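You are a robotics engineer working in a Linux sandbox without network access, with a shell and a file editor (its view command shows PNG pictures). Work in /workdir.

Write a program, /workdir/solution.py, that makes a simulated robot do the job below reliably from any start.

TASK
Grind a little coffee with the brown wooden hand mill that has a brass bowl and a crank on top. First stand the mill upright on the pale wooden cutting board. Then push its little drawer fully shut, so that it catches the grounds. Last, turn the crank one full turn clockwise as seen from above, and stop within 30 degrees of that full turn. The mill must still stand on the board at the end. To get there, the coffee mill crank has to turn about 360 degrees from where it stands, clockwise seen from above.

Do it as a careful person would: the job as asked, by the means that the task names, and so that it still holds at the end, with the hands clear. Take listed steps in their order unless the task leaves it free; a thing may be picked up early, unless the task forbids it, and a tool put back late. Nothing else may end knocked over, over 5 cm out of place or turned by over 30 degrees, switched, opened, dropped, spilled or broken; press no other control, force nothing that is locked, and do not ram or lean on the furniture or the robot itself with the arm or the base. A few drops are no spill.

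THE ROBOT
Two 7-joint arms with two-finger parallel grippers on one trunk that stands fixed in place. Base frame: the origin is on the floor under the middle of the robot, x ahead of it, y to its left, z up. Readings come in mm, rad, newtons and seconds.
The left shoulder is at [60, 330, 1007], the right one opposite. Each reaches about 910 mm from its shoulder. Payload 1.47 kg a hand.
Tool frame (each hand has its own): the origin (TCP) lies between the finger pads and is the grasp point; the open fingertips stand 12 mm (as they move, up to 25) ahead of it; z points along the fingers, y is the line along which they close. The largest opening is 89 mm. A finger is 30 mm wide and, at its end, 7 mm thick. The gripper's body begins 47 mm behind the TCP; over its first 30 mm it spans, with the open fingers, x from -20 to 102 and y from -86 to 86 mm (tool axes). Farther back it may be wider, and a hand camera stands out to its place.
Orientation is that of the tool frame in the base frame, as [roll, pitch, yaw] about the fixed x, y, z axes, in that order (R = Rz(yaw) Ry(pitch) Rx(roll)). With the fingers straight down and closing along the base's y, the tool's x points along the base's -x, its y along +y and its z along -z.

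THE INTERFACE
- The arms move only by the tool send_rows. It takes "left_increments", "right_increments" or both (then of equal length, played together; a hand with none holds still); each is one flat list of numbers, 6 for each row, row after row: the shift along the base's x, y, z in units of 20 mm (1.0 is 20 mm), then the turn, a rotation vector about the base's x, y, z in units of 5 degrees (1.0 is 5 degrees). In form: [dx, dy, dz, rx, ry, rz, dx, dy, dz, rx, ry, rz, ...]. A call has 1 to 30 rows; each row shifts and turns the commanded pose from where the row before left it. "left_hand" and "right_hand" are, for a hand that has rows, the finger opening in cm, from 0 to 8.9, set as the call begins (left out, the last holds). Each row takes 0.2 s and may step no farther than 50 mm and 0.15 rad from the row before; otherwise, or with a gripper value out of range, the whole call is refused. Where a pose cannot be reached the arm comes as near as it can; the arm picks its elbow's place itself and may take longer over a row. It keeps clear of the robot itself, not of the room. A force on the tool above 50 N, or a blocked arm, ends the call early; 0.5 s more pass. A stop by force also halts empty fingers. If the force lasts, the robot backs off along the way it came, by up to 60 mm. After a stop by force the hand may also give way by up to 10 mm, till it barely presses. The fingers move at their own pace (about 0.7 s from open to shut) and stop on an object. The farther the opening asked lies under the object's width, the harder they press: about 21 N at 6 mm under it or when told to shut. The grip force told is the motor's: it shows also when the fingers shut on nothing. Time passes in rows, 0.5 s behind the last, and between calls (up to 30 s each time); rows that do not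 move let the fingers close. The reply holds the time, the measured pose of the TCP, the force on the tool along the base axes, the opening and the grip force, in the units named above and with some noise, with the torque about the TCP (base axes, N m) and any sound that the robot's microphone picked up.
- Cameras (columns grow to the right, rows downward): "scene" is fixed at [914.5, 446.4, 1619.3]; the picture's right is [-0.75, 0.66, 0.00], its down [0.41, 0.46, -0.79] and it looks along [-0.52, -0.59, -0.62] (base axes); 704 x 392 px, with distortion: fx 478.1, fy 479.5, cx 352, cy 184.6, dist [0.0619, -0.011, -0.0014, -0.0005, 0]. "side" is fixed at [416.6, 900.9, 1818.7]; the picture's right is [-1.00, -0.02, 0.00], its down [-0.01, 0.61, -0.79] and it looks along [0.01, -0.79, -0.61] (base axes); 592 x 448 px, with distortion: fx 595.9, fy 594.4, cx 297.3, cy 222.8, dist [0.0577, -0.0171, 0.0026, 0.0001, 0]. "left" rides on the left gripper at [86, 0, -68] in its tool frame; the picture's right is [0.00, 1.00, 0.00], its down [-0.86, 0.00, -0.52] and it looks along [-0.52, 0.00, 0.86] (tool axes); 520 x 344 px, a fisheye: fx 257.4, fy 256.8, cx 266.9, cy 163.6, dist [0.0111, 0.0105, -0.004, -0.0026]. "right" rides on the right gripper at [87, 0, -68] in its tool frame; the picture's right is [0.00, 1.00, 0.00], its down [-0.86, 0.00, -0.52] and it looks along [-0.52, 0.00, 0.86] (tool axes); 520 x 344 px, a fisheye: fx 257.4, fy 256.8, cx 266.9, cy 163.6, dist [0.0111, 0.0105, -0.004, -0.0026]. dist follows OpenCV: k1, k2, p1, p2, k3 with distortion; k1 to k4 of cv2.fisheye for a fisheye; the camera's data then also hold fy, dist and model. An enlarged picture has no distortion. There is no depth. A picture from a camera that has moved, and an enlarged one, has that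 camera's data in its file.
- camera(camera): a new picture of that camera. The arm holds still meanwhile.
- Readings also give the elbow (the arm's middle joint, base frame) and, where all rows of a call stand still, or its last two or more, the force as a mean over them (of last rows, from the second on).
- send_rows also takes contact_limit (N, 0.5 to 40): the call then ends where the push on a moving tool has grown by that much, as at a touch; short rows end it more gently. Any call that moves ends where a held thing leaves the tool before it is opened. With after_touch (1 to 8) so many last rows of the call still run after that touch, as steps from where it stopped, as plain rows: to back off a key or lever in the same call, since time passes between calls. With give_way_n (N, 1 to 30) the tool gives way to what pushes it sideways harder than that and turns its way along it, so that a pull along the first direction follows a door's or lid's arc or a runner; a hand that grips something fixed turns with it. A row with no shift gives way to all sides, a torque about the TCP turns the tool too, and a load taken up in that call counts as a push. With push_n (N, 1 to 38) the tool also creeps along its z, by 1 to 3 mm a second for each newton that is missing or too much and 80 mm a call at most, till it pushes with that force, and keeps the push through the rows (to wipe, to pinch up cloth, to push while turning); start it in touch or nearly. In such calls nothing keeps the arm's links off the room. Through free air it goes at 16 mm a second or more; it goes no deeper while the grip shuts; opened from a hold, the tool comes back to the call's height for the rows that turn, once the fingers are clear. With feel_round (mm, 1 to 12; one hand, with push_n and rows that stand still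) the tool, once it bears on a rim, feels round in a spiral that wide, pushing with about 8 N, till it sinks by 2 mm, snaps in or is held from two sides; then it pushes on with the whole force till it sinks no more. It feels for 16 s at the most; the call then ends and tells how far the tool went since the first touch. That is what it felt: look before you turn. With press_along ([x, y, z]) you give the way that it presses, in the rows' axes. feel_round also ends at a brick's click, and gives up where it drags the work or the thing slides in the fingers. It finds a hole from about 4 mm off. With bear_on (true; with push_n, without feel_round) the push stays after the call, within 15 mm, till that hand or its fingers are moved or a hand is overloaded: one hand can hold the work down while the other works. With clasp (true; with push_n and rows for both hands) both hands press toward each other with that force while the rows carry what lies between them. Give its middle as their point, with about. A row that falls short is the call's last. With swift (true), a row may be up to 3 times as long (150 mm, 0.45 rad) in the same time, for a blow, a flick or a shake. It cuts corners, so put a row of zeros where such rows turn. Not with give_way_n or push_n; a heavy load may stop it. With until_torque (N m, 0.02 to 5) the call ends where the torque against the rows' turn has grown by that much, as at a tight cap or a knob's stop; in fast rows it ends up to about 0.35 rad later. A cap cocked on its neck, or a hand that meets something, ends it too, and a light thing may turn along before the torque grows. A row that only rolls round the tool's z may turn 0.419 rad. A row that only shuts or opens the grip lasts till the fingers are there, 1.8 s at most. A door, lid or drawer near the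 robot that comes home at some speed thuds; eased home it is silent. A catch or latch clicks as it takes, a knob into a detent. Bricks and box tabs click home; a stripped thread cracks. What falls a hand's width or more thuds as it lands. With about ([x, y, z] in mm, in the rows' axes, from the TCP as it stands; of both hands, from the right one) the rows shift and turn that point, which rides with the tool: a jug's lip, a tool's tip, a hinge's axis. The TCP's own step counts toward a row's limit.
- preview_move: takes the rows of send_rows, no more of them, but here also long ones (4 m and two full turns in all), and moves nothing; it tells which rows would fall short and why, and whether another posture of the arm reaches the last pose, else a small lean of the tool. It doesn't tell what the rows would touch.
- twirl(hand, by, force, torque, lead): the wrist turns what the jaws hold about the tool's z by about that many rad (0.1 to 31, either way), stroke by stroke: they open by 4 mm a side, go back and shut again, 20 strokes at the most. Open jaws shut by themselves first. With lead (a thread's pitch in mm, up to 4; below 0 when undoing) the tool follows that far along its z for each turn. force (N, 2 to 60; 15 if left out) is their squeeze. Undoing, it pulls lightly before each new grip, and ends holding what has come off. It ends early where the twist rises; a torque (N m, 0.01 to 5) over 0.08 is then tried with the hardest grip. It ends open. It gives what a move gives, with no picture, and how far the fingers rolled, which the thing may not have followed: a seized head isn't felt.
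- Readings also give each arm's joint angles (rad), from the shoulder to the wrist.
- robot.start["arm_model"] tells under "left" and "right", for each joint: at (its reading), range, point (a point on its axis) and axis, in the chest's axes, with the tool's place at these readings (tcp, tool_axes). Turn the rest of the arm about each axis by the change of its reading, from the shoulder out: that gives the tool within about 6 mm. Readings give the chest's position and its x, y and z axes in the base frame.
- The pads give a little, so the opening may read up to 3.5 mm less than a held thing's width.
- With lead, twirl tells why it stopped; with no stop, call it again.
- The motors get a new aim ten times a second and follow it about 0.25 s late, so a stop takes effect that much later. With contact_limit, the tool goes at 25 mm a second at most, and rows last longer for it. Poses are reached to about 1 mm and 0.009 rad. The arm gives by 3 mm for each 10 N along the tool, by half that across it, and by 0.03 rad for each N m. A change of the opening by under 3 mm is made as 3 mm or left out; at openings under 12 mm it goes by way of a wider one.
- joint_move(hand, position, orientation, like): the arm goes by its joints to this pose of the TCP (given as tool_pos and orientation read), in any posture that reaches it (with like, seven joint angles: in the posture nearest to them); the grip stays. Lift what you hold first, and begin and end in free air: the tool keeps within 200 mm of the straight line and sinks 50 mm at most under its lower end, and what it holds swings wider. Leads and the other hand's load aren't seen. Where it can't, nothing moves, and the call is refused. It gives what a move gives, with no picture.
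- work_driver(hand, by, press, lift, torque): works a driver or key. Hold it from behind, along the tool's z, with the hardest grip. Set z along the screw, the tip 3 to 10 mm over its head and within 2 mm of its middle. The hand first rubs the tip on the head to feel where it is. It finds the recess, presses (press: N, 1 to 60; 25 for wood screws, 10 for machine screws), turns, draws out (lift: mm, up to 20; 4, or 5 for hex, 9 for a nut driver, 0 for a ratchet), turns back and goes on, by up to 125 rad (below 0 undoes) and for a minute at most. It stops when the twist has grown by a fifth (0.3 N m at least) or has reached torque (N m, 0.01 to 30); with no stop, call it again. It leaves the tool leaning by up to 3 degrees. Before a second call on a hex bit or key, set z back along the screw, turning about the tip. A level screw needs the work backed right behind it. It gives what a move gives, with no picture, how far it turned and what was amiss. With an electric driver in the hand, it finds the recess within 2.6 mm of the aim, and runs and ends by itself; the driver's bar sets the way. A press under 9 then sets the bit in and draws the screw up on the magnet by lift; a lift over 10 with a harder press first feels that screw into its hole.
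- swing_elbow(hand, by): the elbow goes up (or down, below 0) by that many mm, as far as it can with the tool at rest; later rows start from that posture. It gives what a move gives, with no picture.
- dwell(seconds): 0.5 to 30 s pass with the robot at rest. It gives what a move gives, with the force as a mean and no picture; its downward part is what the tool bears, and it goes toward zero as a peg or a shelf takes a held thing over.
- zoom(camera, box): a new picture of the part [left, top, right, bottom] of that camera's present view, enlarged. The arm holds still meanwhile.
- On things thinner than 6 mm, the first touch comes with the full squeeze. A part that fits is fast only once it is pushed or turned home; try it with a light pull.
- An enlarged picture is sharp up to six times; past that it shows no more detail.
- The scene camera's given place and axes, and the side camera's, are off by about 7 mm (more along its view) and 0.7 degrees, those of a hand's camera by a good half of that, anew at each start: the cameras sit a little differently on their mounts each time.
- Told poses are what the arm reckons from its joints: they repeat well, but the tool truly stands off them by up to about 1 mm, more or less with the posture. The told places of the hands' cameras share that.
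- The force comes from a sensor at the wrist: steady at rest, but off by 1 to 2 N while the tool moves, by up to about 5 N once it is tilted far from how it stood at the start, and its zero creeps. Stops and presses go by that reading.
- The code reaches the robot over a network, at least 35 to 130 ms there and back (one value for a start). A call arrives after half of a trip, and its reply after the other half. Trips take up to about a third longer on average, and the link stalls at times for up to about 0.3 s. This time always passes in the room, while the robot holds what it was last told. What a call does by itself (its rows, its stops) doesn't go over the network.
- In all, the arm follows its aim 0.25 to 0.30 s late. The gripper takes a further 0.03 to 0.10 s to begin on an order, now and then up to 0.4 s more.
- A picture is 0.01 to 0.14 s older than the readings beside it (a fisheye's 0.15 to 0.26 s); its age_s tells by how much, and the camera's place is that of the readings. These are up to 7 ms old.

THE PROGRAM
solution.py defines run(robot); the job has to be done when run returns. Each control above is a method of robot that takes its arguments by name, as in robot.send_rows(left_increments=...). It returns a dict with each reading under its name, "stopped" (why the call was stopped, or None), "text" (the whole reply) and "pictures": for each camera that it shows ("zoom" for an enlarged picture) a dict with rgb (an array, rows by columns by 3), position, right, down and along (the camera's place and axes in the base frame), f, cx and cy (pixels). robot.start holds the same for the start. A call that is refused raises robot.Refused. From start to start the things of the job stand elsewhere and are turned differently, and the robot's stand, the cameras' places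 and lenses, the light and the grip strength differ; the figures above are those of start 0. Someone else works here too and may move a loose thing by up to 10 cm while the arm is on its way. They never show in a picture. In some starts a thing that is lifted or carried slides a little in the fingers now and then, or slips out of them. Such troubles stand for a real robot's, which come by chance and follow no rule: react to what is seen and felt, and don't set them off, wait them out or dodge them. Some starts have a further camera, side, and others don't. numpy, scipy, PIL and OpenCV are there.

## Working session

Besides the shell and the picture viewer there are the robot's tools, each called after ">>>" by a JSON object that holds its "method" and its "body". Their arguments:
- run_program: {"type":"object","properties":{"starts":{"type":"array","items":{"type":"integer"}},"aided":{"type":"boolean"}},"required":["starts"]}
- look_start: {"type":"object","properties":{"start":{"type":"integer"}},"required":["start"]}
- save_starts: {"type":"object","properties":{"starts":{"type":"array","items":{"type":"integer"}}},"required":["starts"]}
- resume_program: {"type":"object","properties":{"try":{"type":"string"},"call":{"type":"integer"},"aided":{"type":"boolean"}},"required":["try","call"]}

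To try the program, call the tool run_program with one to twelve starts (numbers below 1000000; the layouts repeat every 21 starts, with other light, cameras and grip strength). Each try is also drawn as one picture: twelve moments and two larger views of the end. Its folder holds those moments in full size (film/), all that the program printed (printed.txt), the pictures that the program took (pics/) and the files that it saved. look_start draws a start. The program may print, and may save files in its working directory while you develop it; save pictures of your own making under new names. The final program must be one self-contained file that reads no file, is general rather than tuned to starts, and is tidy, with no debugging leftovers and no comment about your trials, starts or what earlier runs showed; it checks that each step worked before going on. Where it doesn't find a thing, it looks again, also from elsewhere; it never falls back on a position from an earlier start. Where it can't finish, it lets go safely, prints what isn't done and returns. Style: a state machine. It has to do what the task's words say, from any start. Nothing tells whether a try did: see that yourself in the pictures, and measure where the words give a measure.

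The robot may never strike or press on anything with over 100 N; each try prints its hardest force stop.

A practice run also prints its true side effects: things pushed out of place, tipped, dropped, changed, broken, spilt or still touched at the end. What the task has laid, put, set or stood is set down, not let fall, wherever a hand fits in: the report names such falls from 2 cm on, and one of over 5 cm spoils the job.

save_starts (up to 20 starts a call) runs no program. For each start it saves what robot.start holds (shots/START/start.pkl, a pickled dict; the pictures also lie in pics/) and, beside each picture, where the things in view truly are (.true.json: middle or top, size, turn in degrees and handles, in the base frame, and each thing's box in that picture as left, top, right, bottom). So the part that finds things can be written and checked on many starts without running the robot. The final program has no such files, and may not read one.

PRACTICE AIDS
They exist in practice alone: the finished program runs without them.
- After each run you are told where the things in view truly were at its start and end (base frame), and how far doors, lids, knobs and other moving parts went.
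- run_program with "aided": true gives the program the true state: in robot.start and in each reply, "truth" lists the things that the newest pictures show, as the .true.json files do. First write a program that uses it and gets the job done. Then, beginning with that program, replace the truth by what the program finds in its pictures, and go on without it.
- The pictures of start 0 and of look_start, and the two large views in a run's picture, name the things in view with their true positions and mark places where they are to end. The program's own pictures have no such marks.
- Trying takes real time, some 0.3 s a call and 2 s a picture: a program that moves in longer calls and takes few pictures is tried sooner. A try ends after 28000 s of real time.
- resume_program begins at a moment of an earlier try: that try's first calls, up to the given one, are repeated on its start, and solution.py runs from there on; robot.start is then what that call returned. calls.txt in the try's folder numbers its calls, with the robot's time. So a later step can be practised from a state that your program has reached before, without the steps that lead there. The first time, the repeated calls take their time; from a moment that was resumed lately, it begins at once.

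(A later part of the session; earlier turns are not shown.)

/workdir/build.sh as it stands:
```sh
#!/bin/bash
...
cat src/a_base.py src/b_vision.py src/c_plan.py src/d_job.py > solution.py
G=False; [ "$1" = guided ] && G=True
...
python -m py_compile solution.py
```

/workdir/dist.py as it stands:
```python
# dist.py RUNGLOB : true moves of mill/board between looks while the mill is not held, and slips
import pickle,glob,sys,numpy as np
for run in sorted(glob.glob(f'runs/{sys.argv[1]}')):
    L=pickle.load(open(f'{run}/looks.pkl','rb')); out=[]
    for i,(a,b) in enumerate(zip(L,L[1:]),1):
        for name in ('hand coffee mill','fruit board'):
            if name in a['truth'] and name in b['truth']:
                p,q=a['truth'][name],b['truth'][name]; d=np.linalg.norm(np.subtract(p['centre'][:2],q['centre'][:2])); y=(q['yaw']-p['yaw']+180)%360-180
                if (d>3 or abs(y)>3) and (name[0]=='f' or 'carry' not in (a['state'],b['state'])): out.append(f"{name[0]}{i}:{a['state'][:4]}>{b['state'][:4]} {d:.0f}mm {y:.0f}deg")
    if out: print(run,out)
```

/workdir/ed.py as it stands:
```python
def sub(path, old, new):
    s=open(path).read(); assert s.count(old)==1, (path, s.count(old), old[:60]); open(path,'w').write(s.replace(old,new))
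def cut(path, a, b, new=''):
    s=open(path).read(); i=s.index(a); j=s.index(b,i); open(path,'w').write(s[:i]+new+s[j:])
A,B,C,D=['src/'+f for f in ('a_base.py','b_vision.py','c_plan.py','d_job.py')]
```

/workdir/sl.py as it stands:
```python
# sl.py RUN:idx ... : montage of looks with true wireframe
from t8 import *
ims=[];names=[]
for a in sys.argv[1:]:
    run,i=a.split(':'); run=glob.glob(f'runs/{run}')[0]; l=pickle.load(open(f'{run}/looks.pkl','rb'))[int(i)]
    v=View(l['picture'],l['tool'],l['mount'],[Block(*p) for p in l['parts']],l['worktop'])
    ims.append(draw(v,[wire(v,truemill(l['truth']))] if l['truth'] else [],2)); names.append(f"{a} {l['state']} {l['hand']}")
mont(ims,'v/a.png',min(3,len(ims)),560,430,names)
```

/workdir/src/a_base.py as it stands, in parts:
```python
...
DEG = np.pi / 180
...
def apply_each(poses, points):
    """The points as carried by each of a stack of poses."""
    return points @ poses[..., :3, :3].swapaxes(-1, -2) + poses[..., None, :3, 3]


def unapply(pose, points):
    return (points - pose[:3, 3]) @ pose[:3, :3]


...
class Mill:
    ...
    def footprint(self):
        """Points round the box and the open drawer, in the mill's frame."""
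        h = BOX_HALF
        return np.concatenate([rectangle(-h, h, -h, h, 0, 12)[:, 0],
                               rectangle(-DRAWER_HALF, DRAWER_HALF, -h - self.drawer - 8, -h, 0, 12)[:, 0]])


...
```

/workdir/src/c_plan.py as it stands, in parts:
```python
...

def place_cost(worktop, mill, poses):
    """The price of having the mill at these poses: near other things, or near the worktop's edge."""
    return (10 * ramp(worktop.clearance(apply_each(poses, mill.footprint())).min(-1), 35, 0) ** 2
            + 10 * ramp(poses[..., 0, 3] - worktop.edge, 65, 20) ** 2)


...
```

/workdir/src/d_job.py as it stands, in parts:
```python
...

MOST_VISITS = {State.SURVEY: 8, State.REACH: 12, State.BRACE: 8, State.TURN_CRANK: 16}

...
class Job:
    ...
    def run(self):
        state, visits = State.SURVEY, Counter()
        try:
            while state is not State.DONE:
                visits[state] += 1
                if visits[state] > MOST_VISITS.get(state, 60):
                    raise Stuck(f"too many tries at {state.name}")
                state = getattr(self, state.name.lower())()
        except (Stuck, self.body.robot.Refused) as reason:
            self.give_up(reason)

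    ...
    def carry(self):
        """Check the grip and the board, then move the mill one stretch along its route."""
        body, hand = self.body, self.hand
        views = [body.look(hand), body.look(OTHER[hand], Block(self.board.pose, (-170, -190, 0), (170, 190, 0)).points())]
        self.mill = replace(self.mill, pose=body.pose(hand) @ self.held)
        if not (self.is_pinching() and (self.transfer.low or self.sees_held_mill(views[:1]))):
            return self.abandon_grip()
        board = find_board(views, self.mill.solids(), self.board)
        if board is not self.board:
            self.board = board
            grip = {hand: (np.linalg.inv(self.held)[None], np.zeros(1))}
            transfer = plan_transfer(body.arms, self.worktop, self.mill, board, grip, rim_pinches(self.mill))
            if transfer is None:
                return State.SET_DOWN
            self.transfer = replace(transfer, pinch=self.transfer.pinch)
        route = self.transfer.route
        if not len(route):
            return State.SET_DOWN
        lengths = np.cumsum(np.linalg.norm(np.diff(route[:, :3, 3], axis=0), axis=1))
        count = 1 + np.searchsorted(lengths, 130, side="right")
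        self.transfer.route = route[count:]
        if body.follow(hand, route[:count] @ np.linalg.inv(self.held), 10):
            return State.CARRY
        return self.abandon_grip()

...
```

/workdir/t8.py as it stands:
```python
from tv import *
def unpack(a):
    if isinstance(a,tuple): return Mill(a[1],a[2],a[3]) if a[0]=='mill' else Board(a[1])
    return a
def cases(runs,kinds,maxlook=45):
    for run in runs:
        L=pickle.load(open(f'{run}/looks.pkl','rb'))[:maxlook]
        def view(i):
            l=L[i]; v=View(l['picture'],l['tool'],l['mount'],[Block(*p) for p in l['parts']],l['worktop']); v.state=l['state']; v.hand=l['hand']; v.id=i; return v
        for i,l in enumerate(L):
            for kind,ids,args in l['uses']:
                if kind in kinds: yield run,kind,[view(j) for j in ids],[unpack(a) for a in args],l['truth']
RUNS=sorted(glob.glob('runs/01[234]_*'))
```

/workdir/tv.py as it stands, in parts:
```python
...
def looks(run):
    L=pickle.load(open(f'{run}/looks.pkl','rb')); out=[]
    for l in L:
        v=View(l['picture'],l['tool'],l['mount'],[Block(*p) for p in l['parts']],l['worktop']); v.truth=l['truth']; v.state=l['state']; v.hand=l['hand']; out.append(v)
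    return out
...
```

```bash
cd /workdir; cat > slide.py <<'E'
from t8 import *
for run in sorted(glob.glob(f'runs/{sys.argv[1]}')):
    L=pickle.load(open(f'{run}/looks.pkl','rb'))[:60]; out=[]; last=None
    for i,l in enumerate(L):
        if 'hand coffee mill' not in l['truth']: continue
        m=l['truth']['hand coffee mill']
        if l['state']=='reach': hand=l['hand']; last=np.r_[unapply(l['tool'],np.array(m['centre'],float)),0]; y0=m['yaw']-np.arctan2(l['tool'][1,1],l['tool'][0,1])/DEG
        elif l['state']=='carry' and l['hand']==hand and any(u[0]=='held' for u in L[min(i+1,len(L)-1)]['uses']+l['uses']):
            now=np.r_[unapply(l['tool'],np.array(m['centre'],float)),(m['yaw']-np.arctan2(l['tool'][1,1],l['tool'][0,1])/DEG-y0+180)%360-180]
            d=l['tool'][:3,:3]@(now-last)[:3]
            if abs(d[2])>3.5 or abs((now-last)[3])>3 or m['foot_top_z'][0]<949: out.append(f"{i}: dz{d[2]:.0f} dxy{np.hypot(*d[:2]):.0f} yaw{(now-last)[3]:.0f} foot{m['foot_top_z'][0]:.0f} tilt{m.get('tilt') or 0:.0f}")
            last=now
    if out: print(run[5:],out[:5])
E
python slide.py '01[2-7]_*'
```

```text
013_start11 ['9: dz-8 dxy6 yaw-12 foot946 tilt3']
013_start3 ['7: dz-15 dxy3 yaw-1 foot944 tilt0', '9: dz1 dxy2 yaw0 foot944 tilt1']
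013_start6 ['5: dz-4 dxy8 yaw-0 foot946 tilt6']
014_start14 ['7: dz-3 dxy4 yaw-4 foot950 tilt3']
014_start15 ['5: dz-3 dxy3 yaw-3 foot956 tilt1']
014_start16 ['13: dz-1 dxy3 yaw-3 foot954 tilt2', '39: dz-3 dxy3 yaw-3 foot955 tilt2']
014_start20 ['59: dz-6 dxy1 yaw0 foot949 tilt0']
016_start296 ['13: dz-8 dxy2 yaw-2 foot947 tilt1', '15: dz-7 dxy2 yaw0 foot944 tilt3']
017_start400 ['13: dz-23 dxy4 yaw4 foot935 tilt0']
017_start403 ['5: dz-2 dxy3 yaw-3 foot954 tilt2', '9: dz-6 dxy2 yaw0 foot948 tilt1', '17: dz-2 dxy1 yaw-3 foot953 tilt4']
017_start413 ['43: dz-2 dxy2 yaw3 foot952 tilt2', '59: dz-2 dxy3 yaw4 foot952 tilt2']
```

```bash
cd /workdir; python - <<'E'
import pickle,glob,json,numpy as np
n=0
for run in sorted(glob.glob('runs/01[2-7]_*')):
    s=int(run.split('start')[1]); T={}
    for f in glob.glob(f'shots/{s%21}/pics/*.true.json'):
        for t in json.load(open(f))['things']: T[t['name']]=t
    L=pickle.load(open(f'{run}/looks.pkl','rb')); n+=1
    for which,l in (('first',L[1]),('last',L[-1])):
        for name,t in l['truth'].items():
            if name in T and 'centre' in t and (which=='first' or 'mill' not in name):
                d=np.linalg.norm(np.subtract(t['centre'][:2],T[name]['centre'][:2]))
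                if d>4: print(run,which,name,round(d))
print(n,'runs')
E
python - <<'E'
import sys; sys.path.insert(0,'/workdir')
import os; os.chdir('/workdir')
from ed import *
sub(D,'''        lengths = np.cumsum(np.linalg.norm(np.diff(route[:, :3, 3], axis=0), axis=1))
        count = 1 + np.searchsorted(lengths, 130, side="right")
''','''        count = next_stretch(route, self.mill, self.board)
''')
sub(C,'''def place_cost(''','''def next_stretch(route, mill, board):
    """How many poses of the route to pass before the next look: few where a slipping mill could catch the board."""
    lengths = np.cumsum(np.linalg.norm(np.diff(route[:, :3, 3], axis=0), axis=1))
    gap = board.gap(apply_each(route, mill.footprint())).min(1)
    at_edge = np.flatnonzero((gap < 8) & (gap > -20))
    return min([1 + np.searchsorted(lengths, 130, side="right"), *np.maximum(at_edge, 3)])


def place_cost(''')
sub(D,'State.REACH: 12,','State.REACH: 20,')
sub(D,'MOST_VISITS.get(state, 60)','MOST_VISITS.get(state, 120)')
E
./build.sh plain reach,brace,turn_crank,board
```

```text
46 runs
```

>>> {"method": "run_program", "body": {"starts": [425,426,430,432,435,437,438,440], "aided": true}}

```text
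start 425: the program ran to its end; ended at 358 s after 115 calls; force stops 0; side effects: none; picture: runs/018_start425/film.png
truly, at the start (base frame, mm): hand coffee mill middle [662.0, 220.0, 1009.0], turned 27.0 degrees; fruit board middle [702.0, -139.0, 939.0], turned 172.0 degrees; coffee mill drawer middle [689.0, 166.0, 964.0], slid to 50.0 (shut 0.0, open 70.0); coffee mill crank middle [720.0, 249.0, 1119.0], turned to -0.0 degrees (shut 0.0, open 360.0)
truly, at the end (base frame, mm): hand coffee mill middle [702.0, -134.0, 1018.0], turned -7.0 degrees; fruit board middle [702.0, -139.0, 939.0], turned 172.0 degrees; coffee mill drawer middle [701.0, -144.0, 973.0], slid to 0.0 (shut 0.0, open 70.0); coffee mill crank middle [766.0, -145.0, 1128.0], turned to 362.2 degrees (shut 0.0, open 360.0)
truly, parts that move: coffee mill drawer slides from 0 (shut) to 70 (open) mm: 50 at the start, -0 to 50 on the way, 0 at the end; coffee mill crank turns from 0 (shut) to 360 (open) degrees: -0 at the start, -0 to 362.2 on the way, 362.2 at the end; dishcloth drawer slides from 0 (shut) to 377 (open) mm: 0 at the start, 0 to 0 on the way, 0 at the end; pepper roaster switch turns from -8 (shut) to 8 (open) degrees: -8 at the start, -8 to -8 on the way, -8 at the end; egg cooker switch turns from -8 (shut) to 8 (open) degrees: -8 at the start, -8 to -8 on the way, -8 at the end; soda maker sealing collar slides from 0 (shut) to 8 (open) mm: 0.2 at the start, 0.2 to 0.2 on the way, 0.2 at the end
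The mill stands on the board with its drawer shut; the crank went 361 degrees.
SU RE LI RE LI BR <brace -58,45> no25 BR SH TU TU TU | overhang -3.7

start 426: the program ran to its end; ended at 311 s after 95 calls; force stops 0; side effects: none; picture: runs/018_start426/film.png
truly, at the start (base frame, mm): hand coffee mill middle [780.0, 215.0, 1009.0], turned -50.0 degrees; fruit board middle [710.0, -33.0, 939.0], turned 18.0 degrees; coffee mill drawer middle [734.0, 177.0, 964.0], slid to 50.0 (shut 0.0, open 70.0); coffee mill crank middle [821.0, 165.0, 1119.0], turned to -0.0 degrees (shut 0.0, open 360.0)
truly, at the end (base frame, mm): hand coffee mill middle [715.0, -31.0, 1018.0], turned -74.0 degrees; fruit board middle [711.0, -33.0, 939.0], turned 18.0 degrees; coffee mill drawer middle [705.0, -33.0, 973.0], slid to 0.0 (shut 0.0, open 70.0); coffee mill crank middle [732.0, -94.0, 1128.0], turned to 361.1 degrees (shut 0.0, open 360.0)
truly, parts that move: coffee mill drawer slides from 0 (shut) to 70 (open) mm: 50 at the start, -0 to 50 on the way, 0 at the end; coffee mill crank turns from 0 (shut) to 360 (open) degrees: -0 at the start, -0 to 361.1 on the way, 361.1 at the end; pepper roaster switch turns from -8 (shut) to 8 (open) degrees: -8 at the start, -8 to -8 on the way, -8 at the end; dishcloth drawer slides from 0 (shut) to 377 (open) mm: 0 at the start, 0 to 0 on the way, 0 at the end; egg cooker switch turns from -8 (shut) to 8 (open) degrees: -8 at the start, -8 to -8 on the way, -8 at the end
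The mill stands on the board with its drawer shut; the crank went 360 degrees.
SU RE LI tilt7 BR SH TU <turn_crank 33,92> TU TU TU | overhang 5.5

start 430: the program ran to its end; ended at 329 s after 108 calls; force stops 0; side effects: none; picture: runs/018_start430/film.png
truly, at the start (base frame, mm): hand coffee mill middle [711.0, 196.0, 1009.0], turned -54.0 degrees; fruit board middle [653.0, -129.0, 939.0], turned 7.0 degrees; coffee mill drawer middle [662.0, 161.0, 964.0], slid to 50.0 (shut 0.0, open 70.0); coffee mill crank middle [749.0, 143.0, 1119.0], turned to -0.0 degrees (shut 0.0, open 360.0)
truly, at the end (base frame, mm): hand coffee mill middle [653.0, -127.0, 1018.0], turned 6.0 degrees; fruit board middle [653.0, -129.0, 939.0], turned 7.0 degrees; coffee mill drawer middle [655.0, -137.0, 973.0], slid to 0.0 (shut 0.0, open 70.0); coffee mill crank middle [718.0, -122.0, 1128.0], turned to 361.0 degrees (shut 0.0, open 360.0)
truly, parts that move: coffee mill drawer slides from 0 (shut) to 70 (open) mm: 50 at the start, -0 to 50.1 on the way, 0 at the end; coffee mill crank turns from 0 (shut) to 360 (open) degrees: -0 at the start, -0 to 361 on the way, 361 at the end; dishcloth drawer slides from 0 (shut) to 377 (open) mm: 0 at the start, 0 to 0 on the way, 0 at the end; pepper roaster switch turns from -8 (shut) to 8 (open) degrees: -8 at the start, -8 to -8 on the way, -8 at the end; egg cooker switch turns from -8 (shut) to 8 (open) degrees: -8 at the start, -8 to -8 on the way, -8 at the end; picnic drawer slides from 0 (shut) to 377 (open) mm: 0 at the start, 0 to 0 on the way, 0 at the end
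The mill stands on the board with its drawer shut; the crank went 362 degrees.
SU <board 59,-2> RE LI boardmoved RE LI BR SH TU TU TU | overhang -3.9

start 432: the program ran to its end; ended at 316 s after 107 calls; force stops 0; side effects: none; picture: runs/018_start432/film.png
truly, at the start (base frame, mm): hand coffee mill middle [683.0, 305.0, 1009.0], turned -159.0 degrees; fruit board middle [679.0, -65.0, 939.0], turned -164.0 degrees; coffee mill drawer middle [661.0, 361.0, 964.0], slid to 50.0 (shut 0.0, open 70.0); coffee mill crank middle [622.0, 281.0, 1119.0], turned to -0.0 degrees (shut 0.0, open 360.0)
truly, at the end (base frame, mm): hand coffee mill middle [678.0, -65.0, 1018.0], turned -74.0 degrees; fruit board middle [679.0, -65.0, 939.0], turned -164.0 degrees; coffee mill drawer middle [668.0, -68.0, 973.0], slid to 0.0 (shut 0.0, open 70.0); coffee mill crank middle [697.0, -128.0, 1128.0], turned to 359.2 degrees (shut 0.0, open 360.0)
truly, parts that move: coffee mill drawer slides from 0 (shut) to 70 (open) mm: 50 at the start, -0 to 50 on the way, 0 at the end; coffee mill crank turns from 0 (shut) to 360 (open) degrees: -0 at the start, -1.8 to 359.2 on the way, 359.2 at the end; pepper roaster switch turns from -8 (shut) to 8 (open) degrees: -8 at the start, -8 to -8 on the way, -8 at the end; milk frother start button slides from 0 (shut) to 2 (open) mm: -0 at the start, -0 to -0 on the way, -0 at the end; dishcloth drawer slides from 0 (shut) to 377 (open) mm: 0 at the start, 0 to 0 on the way, 0 at the end; egg cooker switch turns from -8 (shut) to 8 (open) degrees: -8 at the start, -8 to -8 on the way, -8 at the end
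The mill stands on the board with its drawer shut; the crank went 360 degrees.
SU <board -53,-50> RE LI boardmoved RE LI BR SH TU TU err35 TU | overhang -4.3

start 435: the program ran to its end; ended at 293 s after 93 calls; force stops 0; side effects: none; picture: runs/018_start435/film.png
truly, at the start (base frame, mm): hand coffee mill middle [672.0, 77.0, 1009.0], turned 27.0 degrees; fruit board middle [708.0, -179.0, 939.0], turned 172.0 degrees; coffee mill drawer middle [699.0, 23.0, 964.0], slid to 50.0 (shut 0.0, open 70.0); coffee mill crank middle [730.0, 106.0, 1119.0], turned to -0.0 degrees (shut 0.0, open 360.0)
truly, at the end (base frame, mm): hand coffee mill middle [708.0, -182.0, 1018.0], turned -8.0 degrees; fruit board middle [708.0, -179.0, 939.0], turned 172.0 degrees; coffee mill drawer middle [706.0, -192.0, 973.0], slid to 0.0 (shut 0.0, open 70.0); coffee mill crank middle [772.0, -194.0, 1128.0], turned to 362.9 degrees (shut 0.0, open 360.0)
truly, parts that move: coffee mill drawer slides from 0 (shut) to 70 (open) mm: 50 at the start, -0 to 50 on the way, 0 at the end; coffee mill crank turns from 0 (shut) to 360 (open) degrees: -0 at the start, -0 to 362.9 on the way, 362.9 at the end; dishcloth drawer slides from 0 (shut) to 377 (open) mm: 0 at the start, 0 to 0 on the way, 0 at the end; pepper roaster switch turns from -8 (shut) to 8 (open) degrees: -8 at the start, -8 to -8 on the way, -8 at the end; egg cooker switch turns from -8 (shut) to 8 (open) degrees: -8 at the start, -8 to -8 on the way, -8 at the end; soda maker sealing collar slides from 0 (shut) to 8 (open) mm: 0.2 at the start, 0.2 to 0.2 on the way, 0.2 at the end
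The mill stands on the board with its drawer shut; the crank went 362 degrees.
SU RE LI BR <brace 4,-98> BR SH TU TU TU | overhang -3.5

start 437: the program ran to its end; ended at 281 s after 93 calls; force stops 0; side effects: none; picture: runs/018_start437/film.png
truly, at the start (base frame, mm): hand coffee mill middle [651.0, 93.0, 1009.0], turned -11.0 degrees; fruit board middle [645.0, -180.0, 939.0], turned 57.0 degrees; coffee mill drawer middle [639.0, 34.0, 964.0], slid to 50.0 (shut 0.0, open 70.0); coffee mill crank middle [715.0, 80.0, 1119.0], turned to -0.0 degrees (shut 0.0, open 360.0)
truly, at the end (base frame, mm): hand coffee mill middle [647.0, -177.0, 1018.0], turned -34.0 degrees; fruit board middle [645.0, -180.0, 939.0], turned 57.0 degrees; coffee mill drawer middle [641.0, -186.0, 973.0], slid to 0.0 (shut 0.0, open 70.0); coffee mill crank middle [698.0, -217.0, 1128.0], turned to 363.6 degrees (shut 0.0, open 360.0)
truly, parts that move: coffee mill drawer slides from 0 (shut) to 70 (open) mm: 50 at the start, -0 to 50.1 on the way, 0 at the end; coffee mill crank turns from 0 (shut) to 360 (open) degrees: -0 at the start, -0 to 363.6 on the way, 363.6 at the end; dishcloth drawer slides from 0 (shut) to 377 (open) mm: 0 at the start, 0 to 0 on the way, 0 at the end; pepper roaster switch turns from -8 (shut) to 8 (open) degrees: -8 at the start, -8 to -8 on the way, -8 at the end; egg cooker switch turns from -8 (shut) to 8 (open) degrees: -8 at the start, -8 to -8 on the way, -8 at the end; picnic drawer slides from 0 (shut) to 377 (open) mm: 0 at the start, 0 to 0 on the way, 0 at the end
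The mill stands on the board with its drawer shut; the crank went 362 degrees.
SU RE LI BR <brace 74,58> BR SH err21 TU TU TU | overhang -3.1

start 438: the program ran to its end; ended at 353 s after 115 calls; force stops 0; side effects: none; picture: runs/018_start438/film.png
truly, at the start (base frame, mm): hand coffee mill middle [712.0, 132.0, 1009.0], turned 41.0 degrees; fruit board middle [709.0, -136.0, 939.0], turned 9.0 degrees; coffee mill drawer middle [751.0, 86.0, 964.0], slid to 50.0 (shut 0.0, open 70.0); coffee mill crank middle [761.0, 175.0, 1119.0], turned to -0.0 degrees (shut 0.0, open 360.0)
truly, at the end (base frame, mm): hand coffee mill middle [714.0, -135.0, 1018.0], turned -80.0 degrees; fruit board middle [709.0, -136.0, 939.0], turned 9.0 degrees; coffee mill drawer middle [704.0, -137.0, 973.0], slid to 0.0 (shut 0.0, open 70.0); coffee mill crank middle [725.0, -199.0, 1128.0], turned to 360.6 degrees (shut 0.0, open 360.0)
truly, parts that move: coffee mill drawer slides from 0 (shut) to 70 (open) mm: 50 at the start, -0 to 50 on the way, 0 at the end; coffee mill crank turns from 0 (shut) to 360 (open) degrees: -0 at the start, -0.1 to 360.6 on the way, 360.6 at the end; pepper roaster switch turns from -8 (shut) to 8 (open) degrees: -8 at the start, -8 to -8 on the way, -8 at the end; dishcloth drawer slides from 0 (shut) to 377 (open) mm: 0 at the start, 0 to 0 on the way, 0 at the end; egg cooker switch turns from -8 (shut) to 8 (open) degrees: -8 at the start, -8 to -8 on the way, -8 at the end
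The mill stands on the board with its drawer shut; the crank went 360 degrees.
SU RE <reach 42,-24> no3 RE LI RE LI tilt3 BR SH TU TU TU | overhang -1.3

start 440: the program ran to its end; ended at 286 s after 91 calls; force stops 0; side effects: none; picture: runs/018_start440/film.png
truly, at the start (base frame, mm): hand coffee mill middle [652.0, 17.0, 1009.0], turned -20.0 degrees; fruit board middle [693.0, -221.0, 939.0], turned -80.0 degrees; coffee mill drawer middle [631.0, -40.0, 964.0], slid to 50.0 (shut 0.0, open 70.0); coffee mill crank middle [713.0, -5.0, 1119.0], turned to -0.0 degrees (shut 0.0, open 360.0)
truly, at the end (base frame, mm): hand coffee mill middle [696.0, -219.0, 1018.0], turned 9.0 degrees; fruit board middle [693.0, -221.0, 939.0], turned -80.0 degrees; coffee mill drawer middle [697.0, -230.0, 973.0], slid to 0.0 (shut 0.0, open 70.0); coffee mill crank middle [761.0, -214.0, 1128.0], turned to 364.0 degrees (shut 0.0, open 360.0)
truly, parts that move: coffee mill drawer slides from 0 (shut) to 70 (open) mm: 50 at the start, -0 to 50 on the way, 0 at the end; coffee mill crank turns from 0 (shut) to 360 (open) degrees: -0 at the start, -0 to 364 on the way, 364 at the end; dishcloth drawer slides from 0 (shut) to 377 (open) mm: 0 at the start, 0 to 0 on the way, 0 at the end; pepper roaster switch turns from -8 (shut) to 8 (open) degrees: -8 at the start, -8 to -8 on the way, -8 at the end; egg cooker switch turns from -8 (shut) to 8 (open) degrees: -8 at the start, -8 to -8 on the way, -8 at the end; picnic drawer slides from 0 (shut) to 377 (open) mm: 0 at the start, 0 to 0 on the way, 0 at the end; soda maker sealing collar slides from 0 (shut) to 8 (open) mm: 0.2 at the start, 0.2 to 0.2 on the way, 0.2 at the end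; soda maker gas button slides from 0 (shut) to 2 (open) mm: -0 at the start, -0 to -0 on the way, -0 at the end
The mill stands on the board with its drawer shut; the crank went 364 degrees.
SU RE LI BR <brace 61,25> no15 BR SH TU TU err27 TU err28 err29 | overhang -2.8
```

```bash
cd /workdir; grep -h "look35 [fc]" runs/018_start432/log.txt; grep -h "look21 [fc]" runs/018_start437/log.txt; grep -h "look2[6-9] [fc]\|look30 [fc]" runs/018_start440/log.txt;  grep -h "plan\|held" runs/018_start426/log.txt | cut -c1-150; python dist.py '018_*'; python sl.py 018_start432:35 018_start437:21 018_start440:27
```

```text
 look35 confirm [676.5 -66.3 943.4 -73.    0.   -8.8 115.4] err [-1.5 -0.3 -0.6 -0.   0.  -8.8  0.4] [0.93] 
 look21 confirm [ 648.8 -182.9  943.6  -36.8    0.    -2.6    0.3] err [ 2.8 -4.9 -0.4 -3.8  0.  -2.6  0.3] [0.64] 
 look26 confirm [ 695.  -221.7  943.3    9.4    0.     0.5  120. ] err [ 0.  -0.7 -0.7 -0.6  0.   0.5 -0.2] [0.73] 
 look27 find [ 694.7 -221.3  943.6    9.8    0.     7.2 -120.2] err [-0.3 -0.3 -0.4 -0.2  0.   7.2  0.9] [0.7, 0.69] 
 look28 confirm [ 694.6 -221.3  943.4    9.7    0.     7.2 -120.2] err [-0.4 -0.3 -0.6 -0.3  0.   7.2  0.9] [0.78] 
 look29 confirm [ 695.1 -220.5  943.4    9.7    0.     7.2 -120.2] err [ 0.1  0.5 -0.6 -0.3  0.   7.2  0.9] [0.94] 
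 look30 find [ 696.1 -220.   943.7    8.6    0.     3.9    3.9] err [ 0.1 -1.  -0.3 -0.4  0.   3.9 -0.1] [0.69, 0.77] 
 plan left cost 8.6 bearing 195 lean -10 high goal [710. -35. 944.] yaw -72
 look6 held [776.8 229.5 955.1 -51.1   6.1  47.3   2.5] err [-1.2  7.5  9.1 -0.1 -0.9 -2.7  2.4] [0.82, 0.84, 0.79] 
 look8 held [776.6 191.9 954.8 -52.    0.4  47.5   2.7] err [-0.4 -0.1  0.8  0.  -0.6 -2.5  2.6] [0.8, 0.77, 0.6] 
 look10 held [760.8 134.8 955.6 -56.9   0.2  47.7   2.6] err [ 0.8 -0.2  0.6  0.1  0.2 -2.3  2.5] [0.78, 0.75, 0.59] 
 look12 held [723.1 -11.1 952.3 -70.2   2.7  47.6   0.9] err [ 3.1 -0.1  2.3 -0.2  0.7 -2.4  0.8] [0.78, 0.8, 0.4] 
 look14 held [710.  -36.5 955.8 -72.    0.3  45.6   0.5] err [-0.  -0.5  0.8 -0.  -0.7 -4.4  0.4] [0.76, 0.7, 0.42] 
runs/018_start426 ['h31:turn>insp 4mm -3deg']
```

View /workdir/v/a.png

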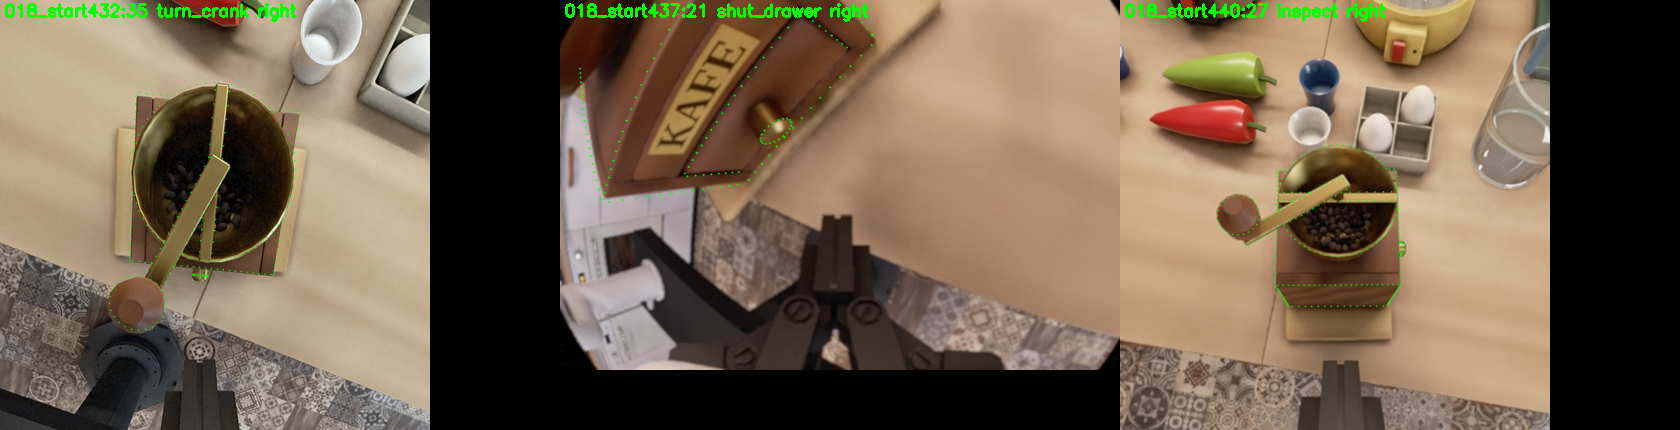

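```bash
cd /workdir && cat build.sh && wc -l src/*.py
```

```text
#!/bin/bash
# build.sh [final|guided|plain FAULTS(reach,brace,turn_crank,board,late,edge)] : concatenates src into solution.py; without "final" the debug hooks are appended
cat src/a_base.py src/b_vision.py src/c_plan.py src/d_job.py > solution.py
G=False; [ "$1" = guided ] && G=True
[ "$1" = final ] || sed "s/@GUIDED@/$G/; s/@FAULT@/$2/" dbg.py >> solution.py
python -m py_compile solution.py
  340 src/a_base.py
  416 src/b_vision.py
  373 src/c_plan.py
  453 src/d_job.py
 1582 total
```

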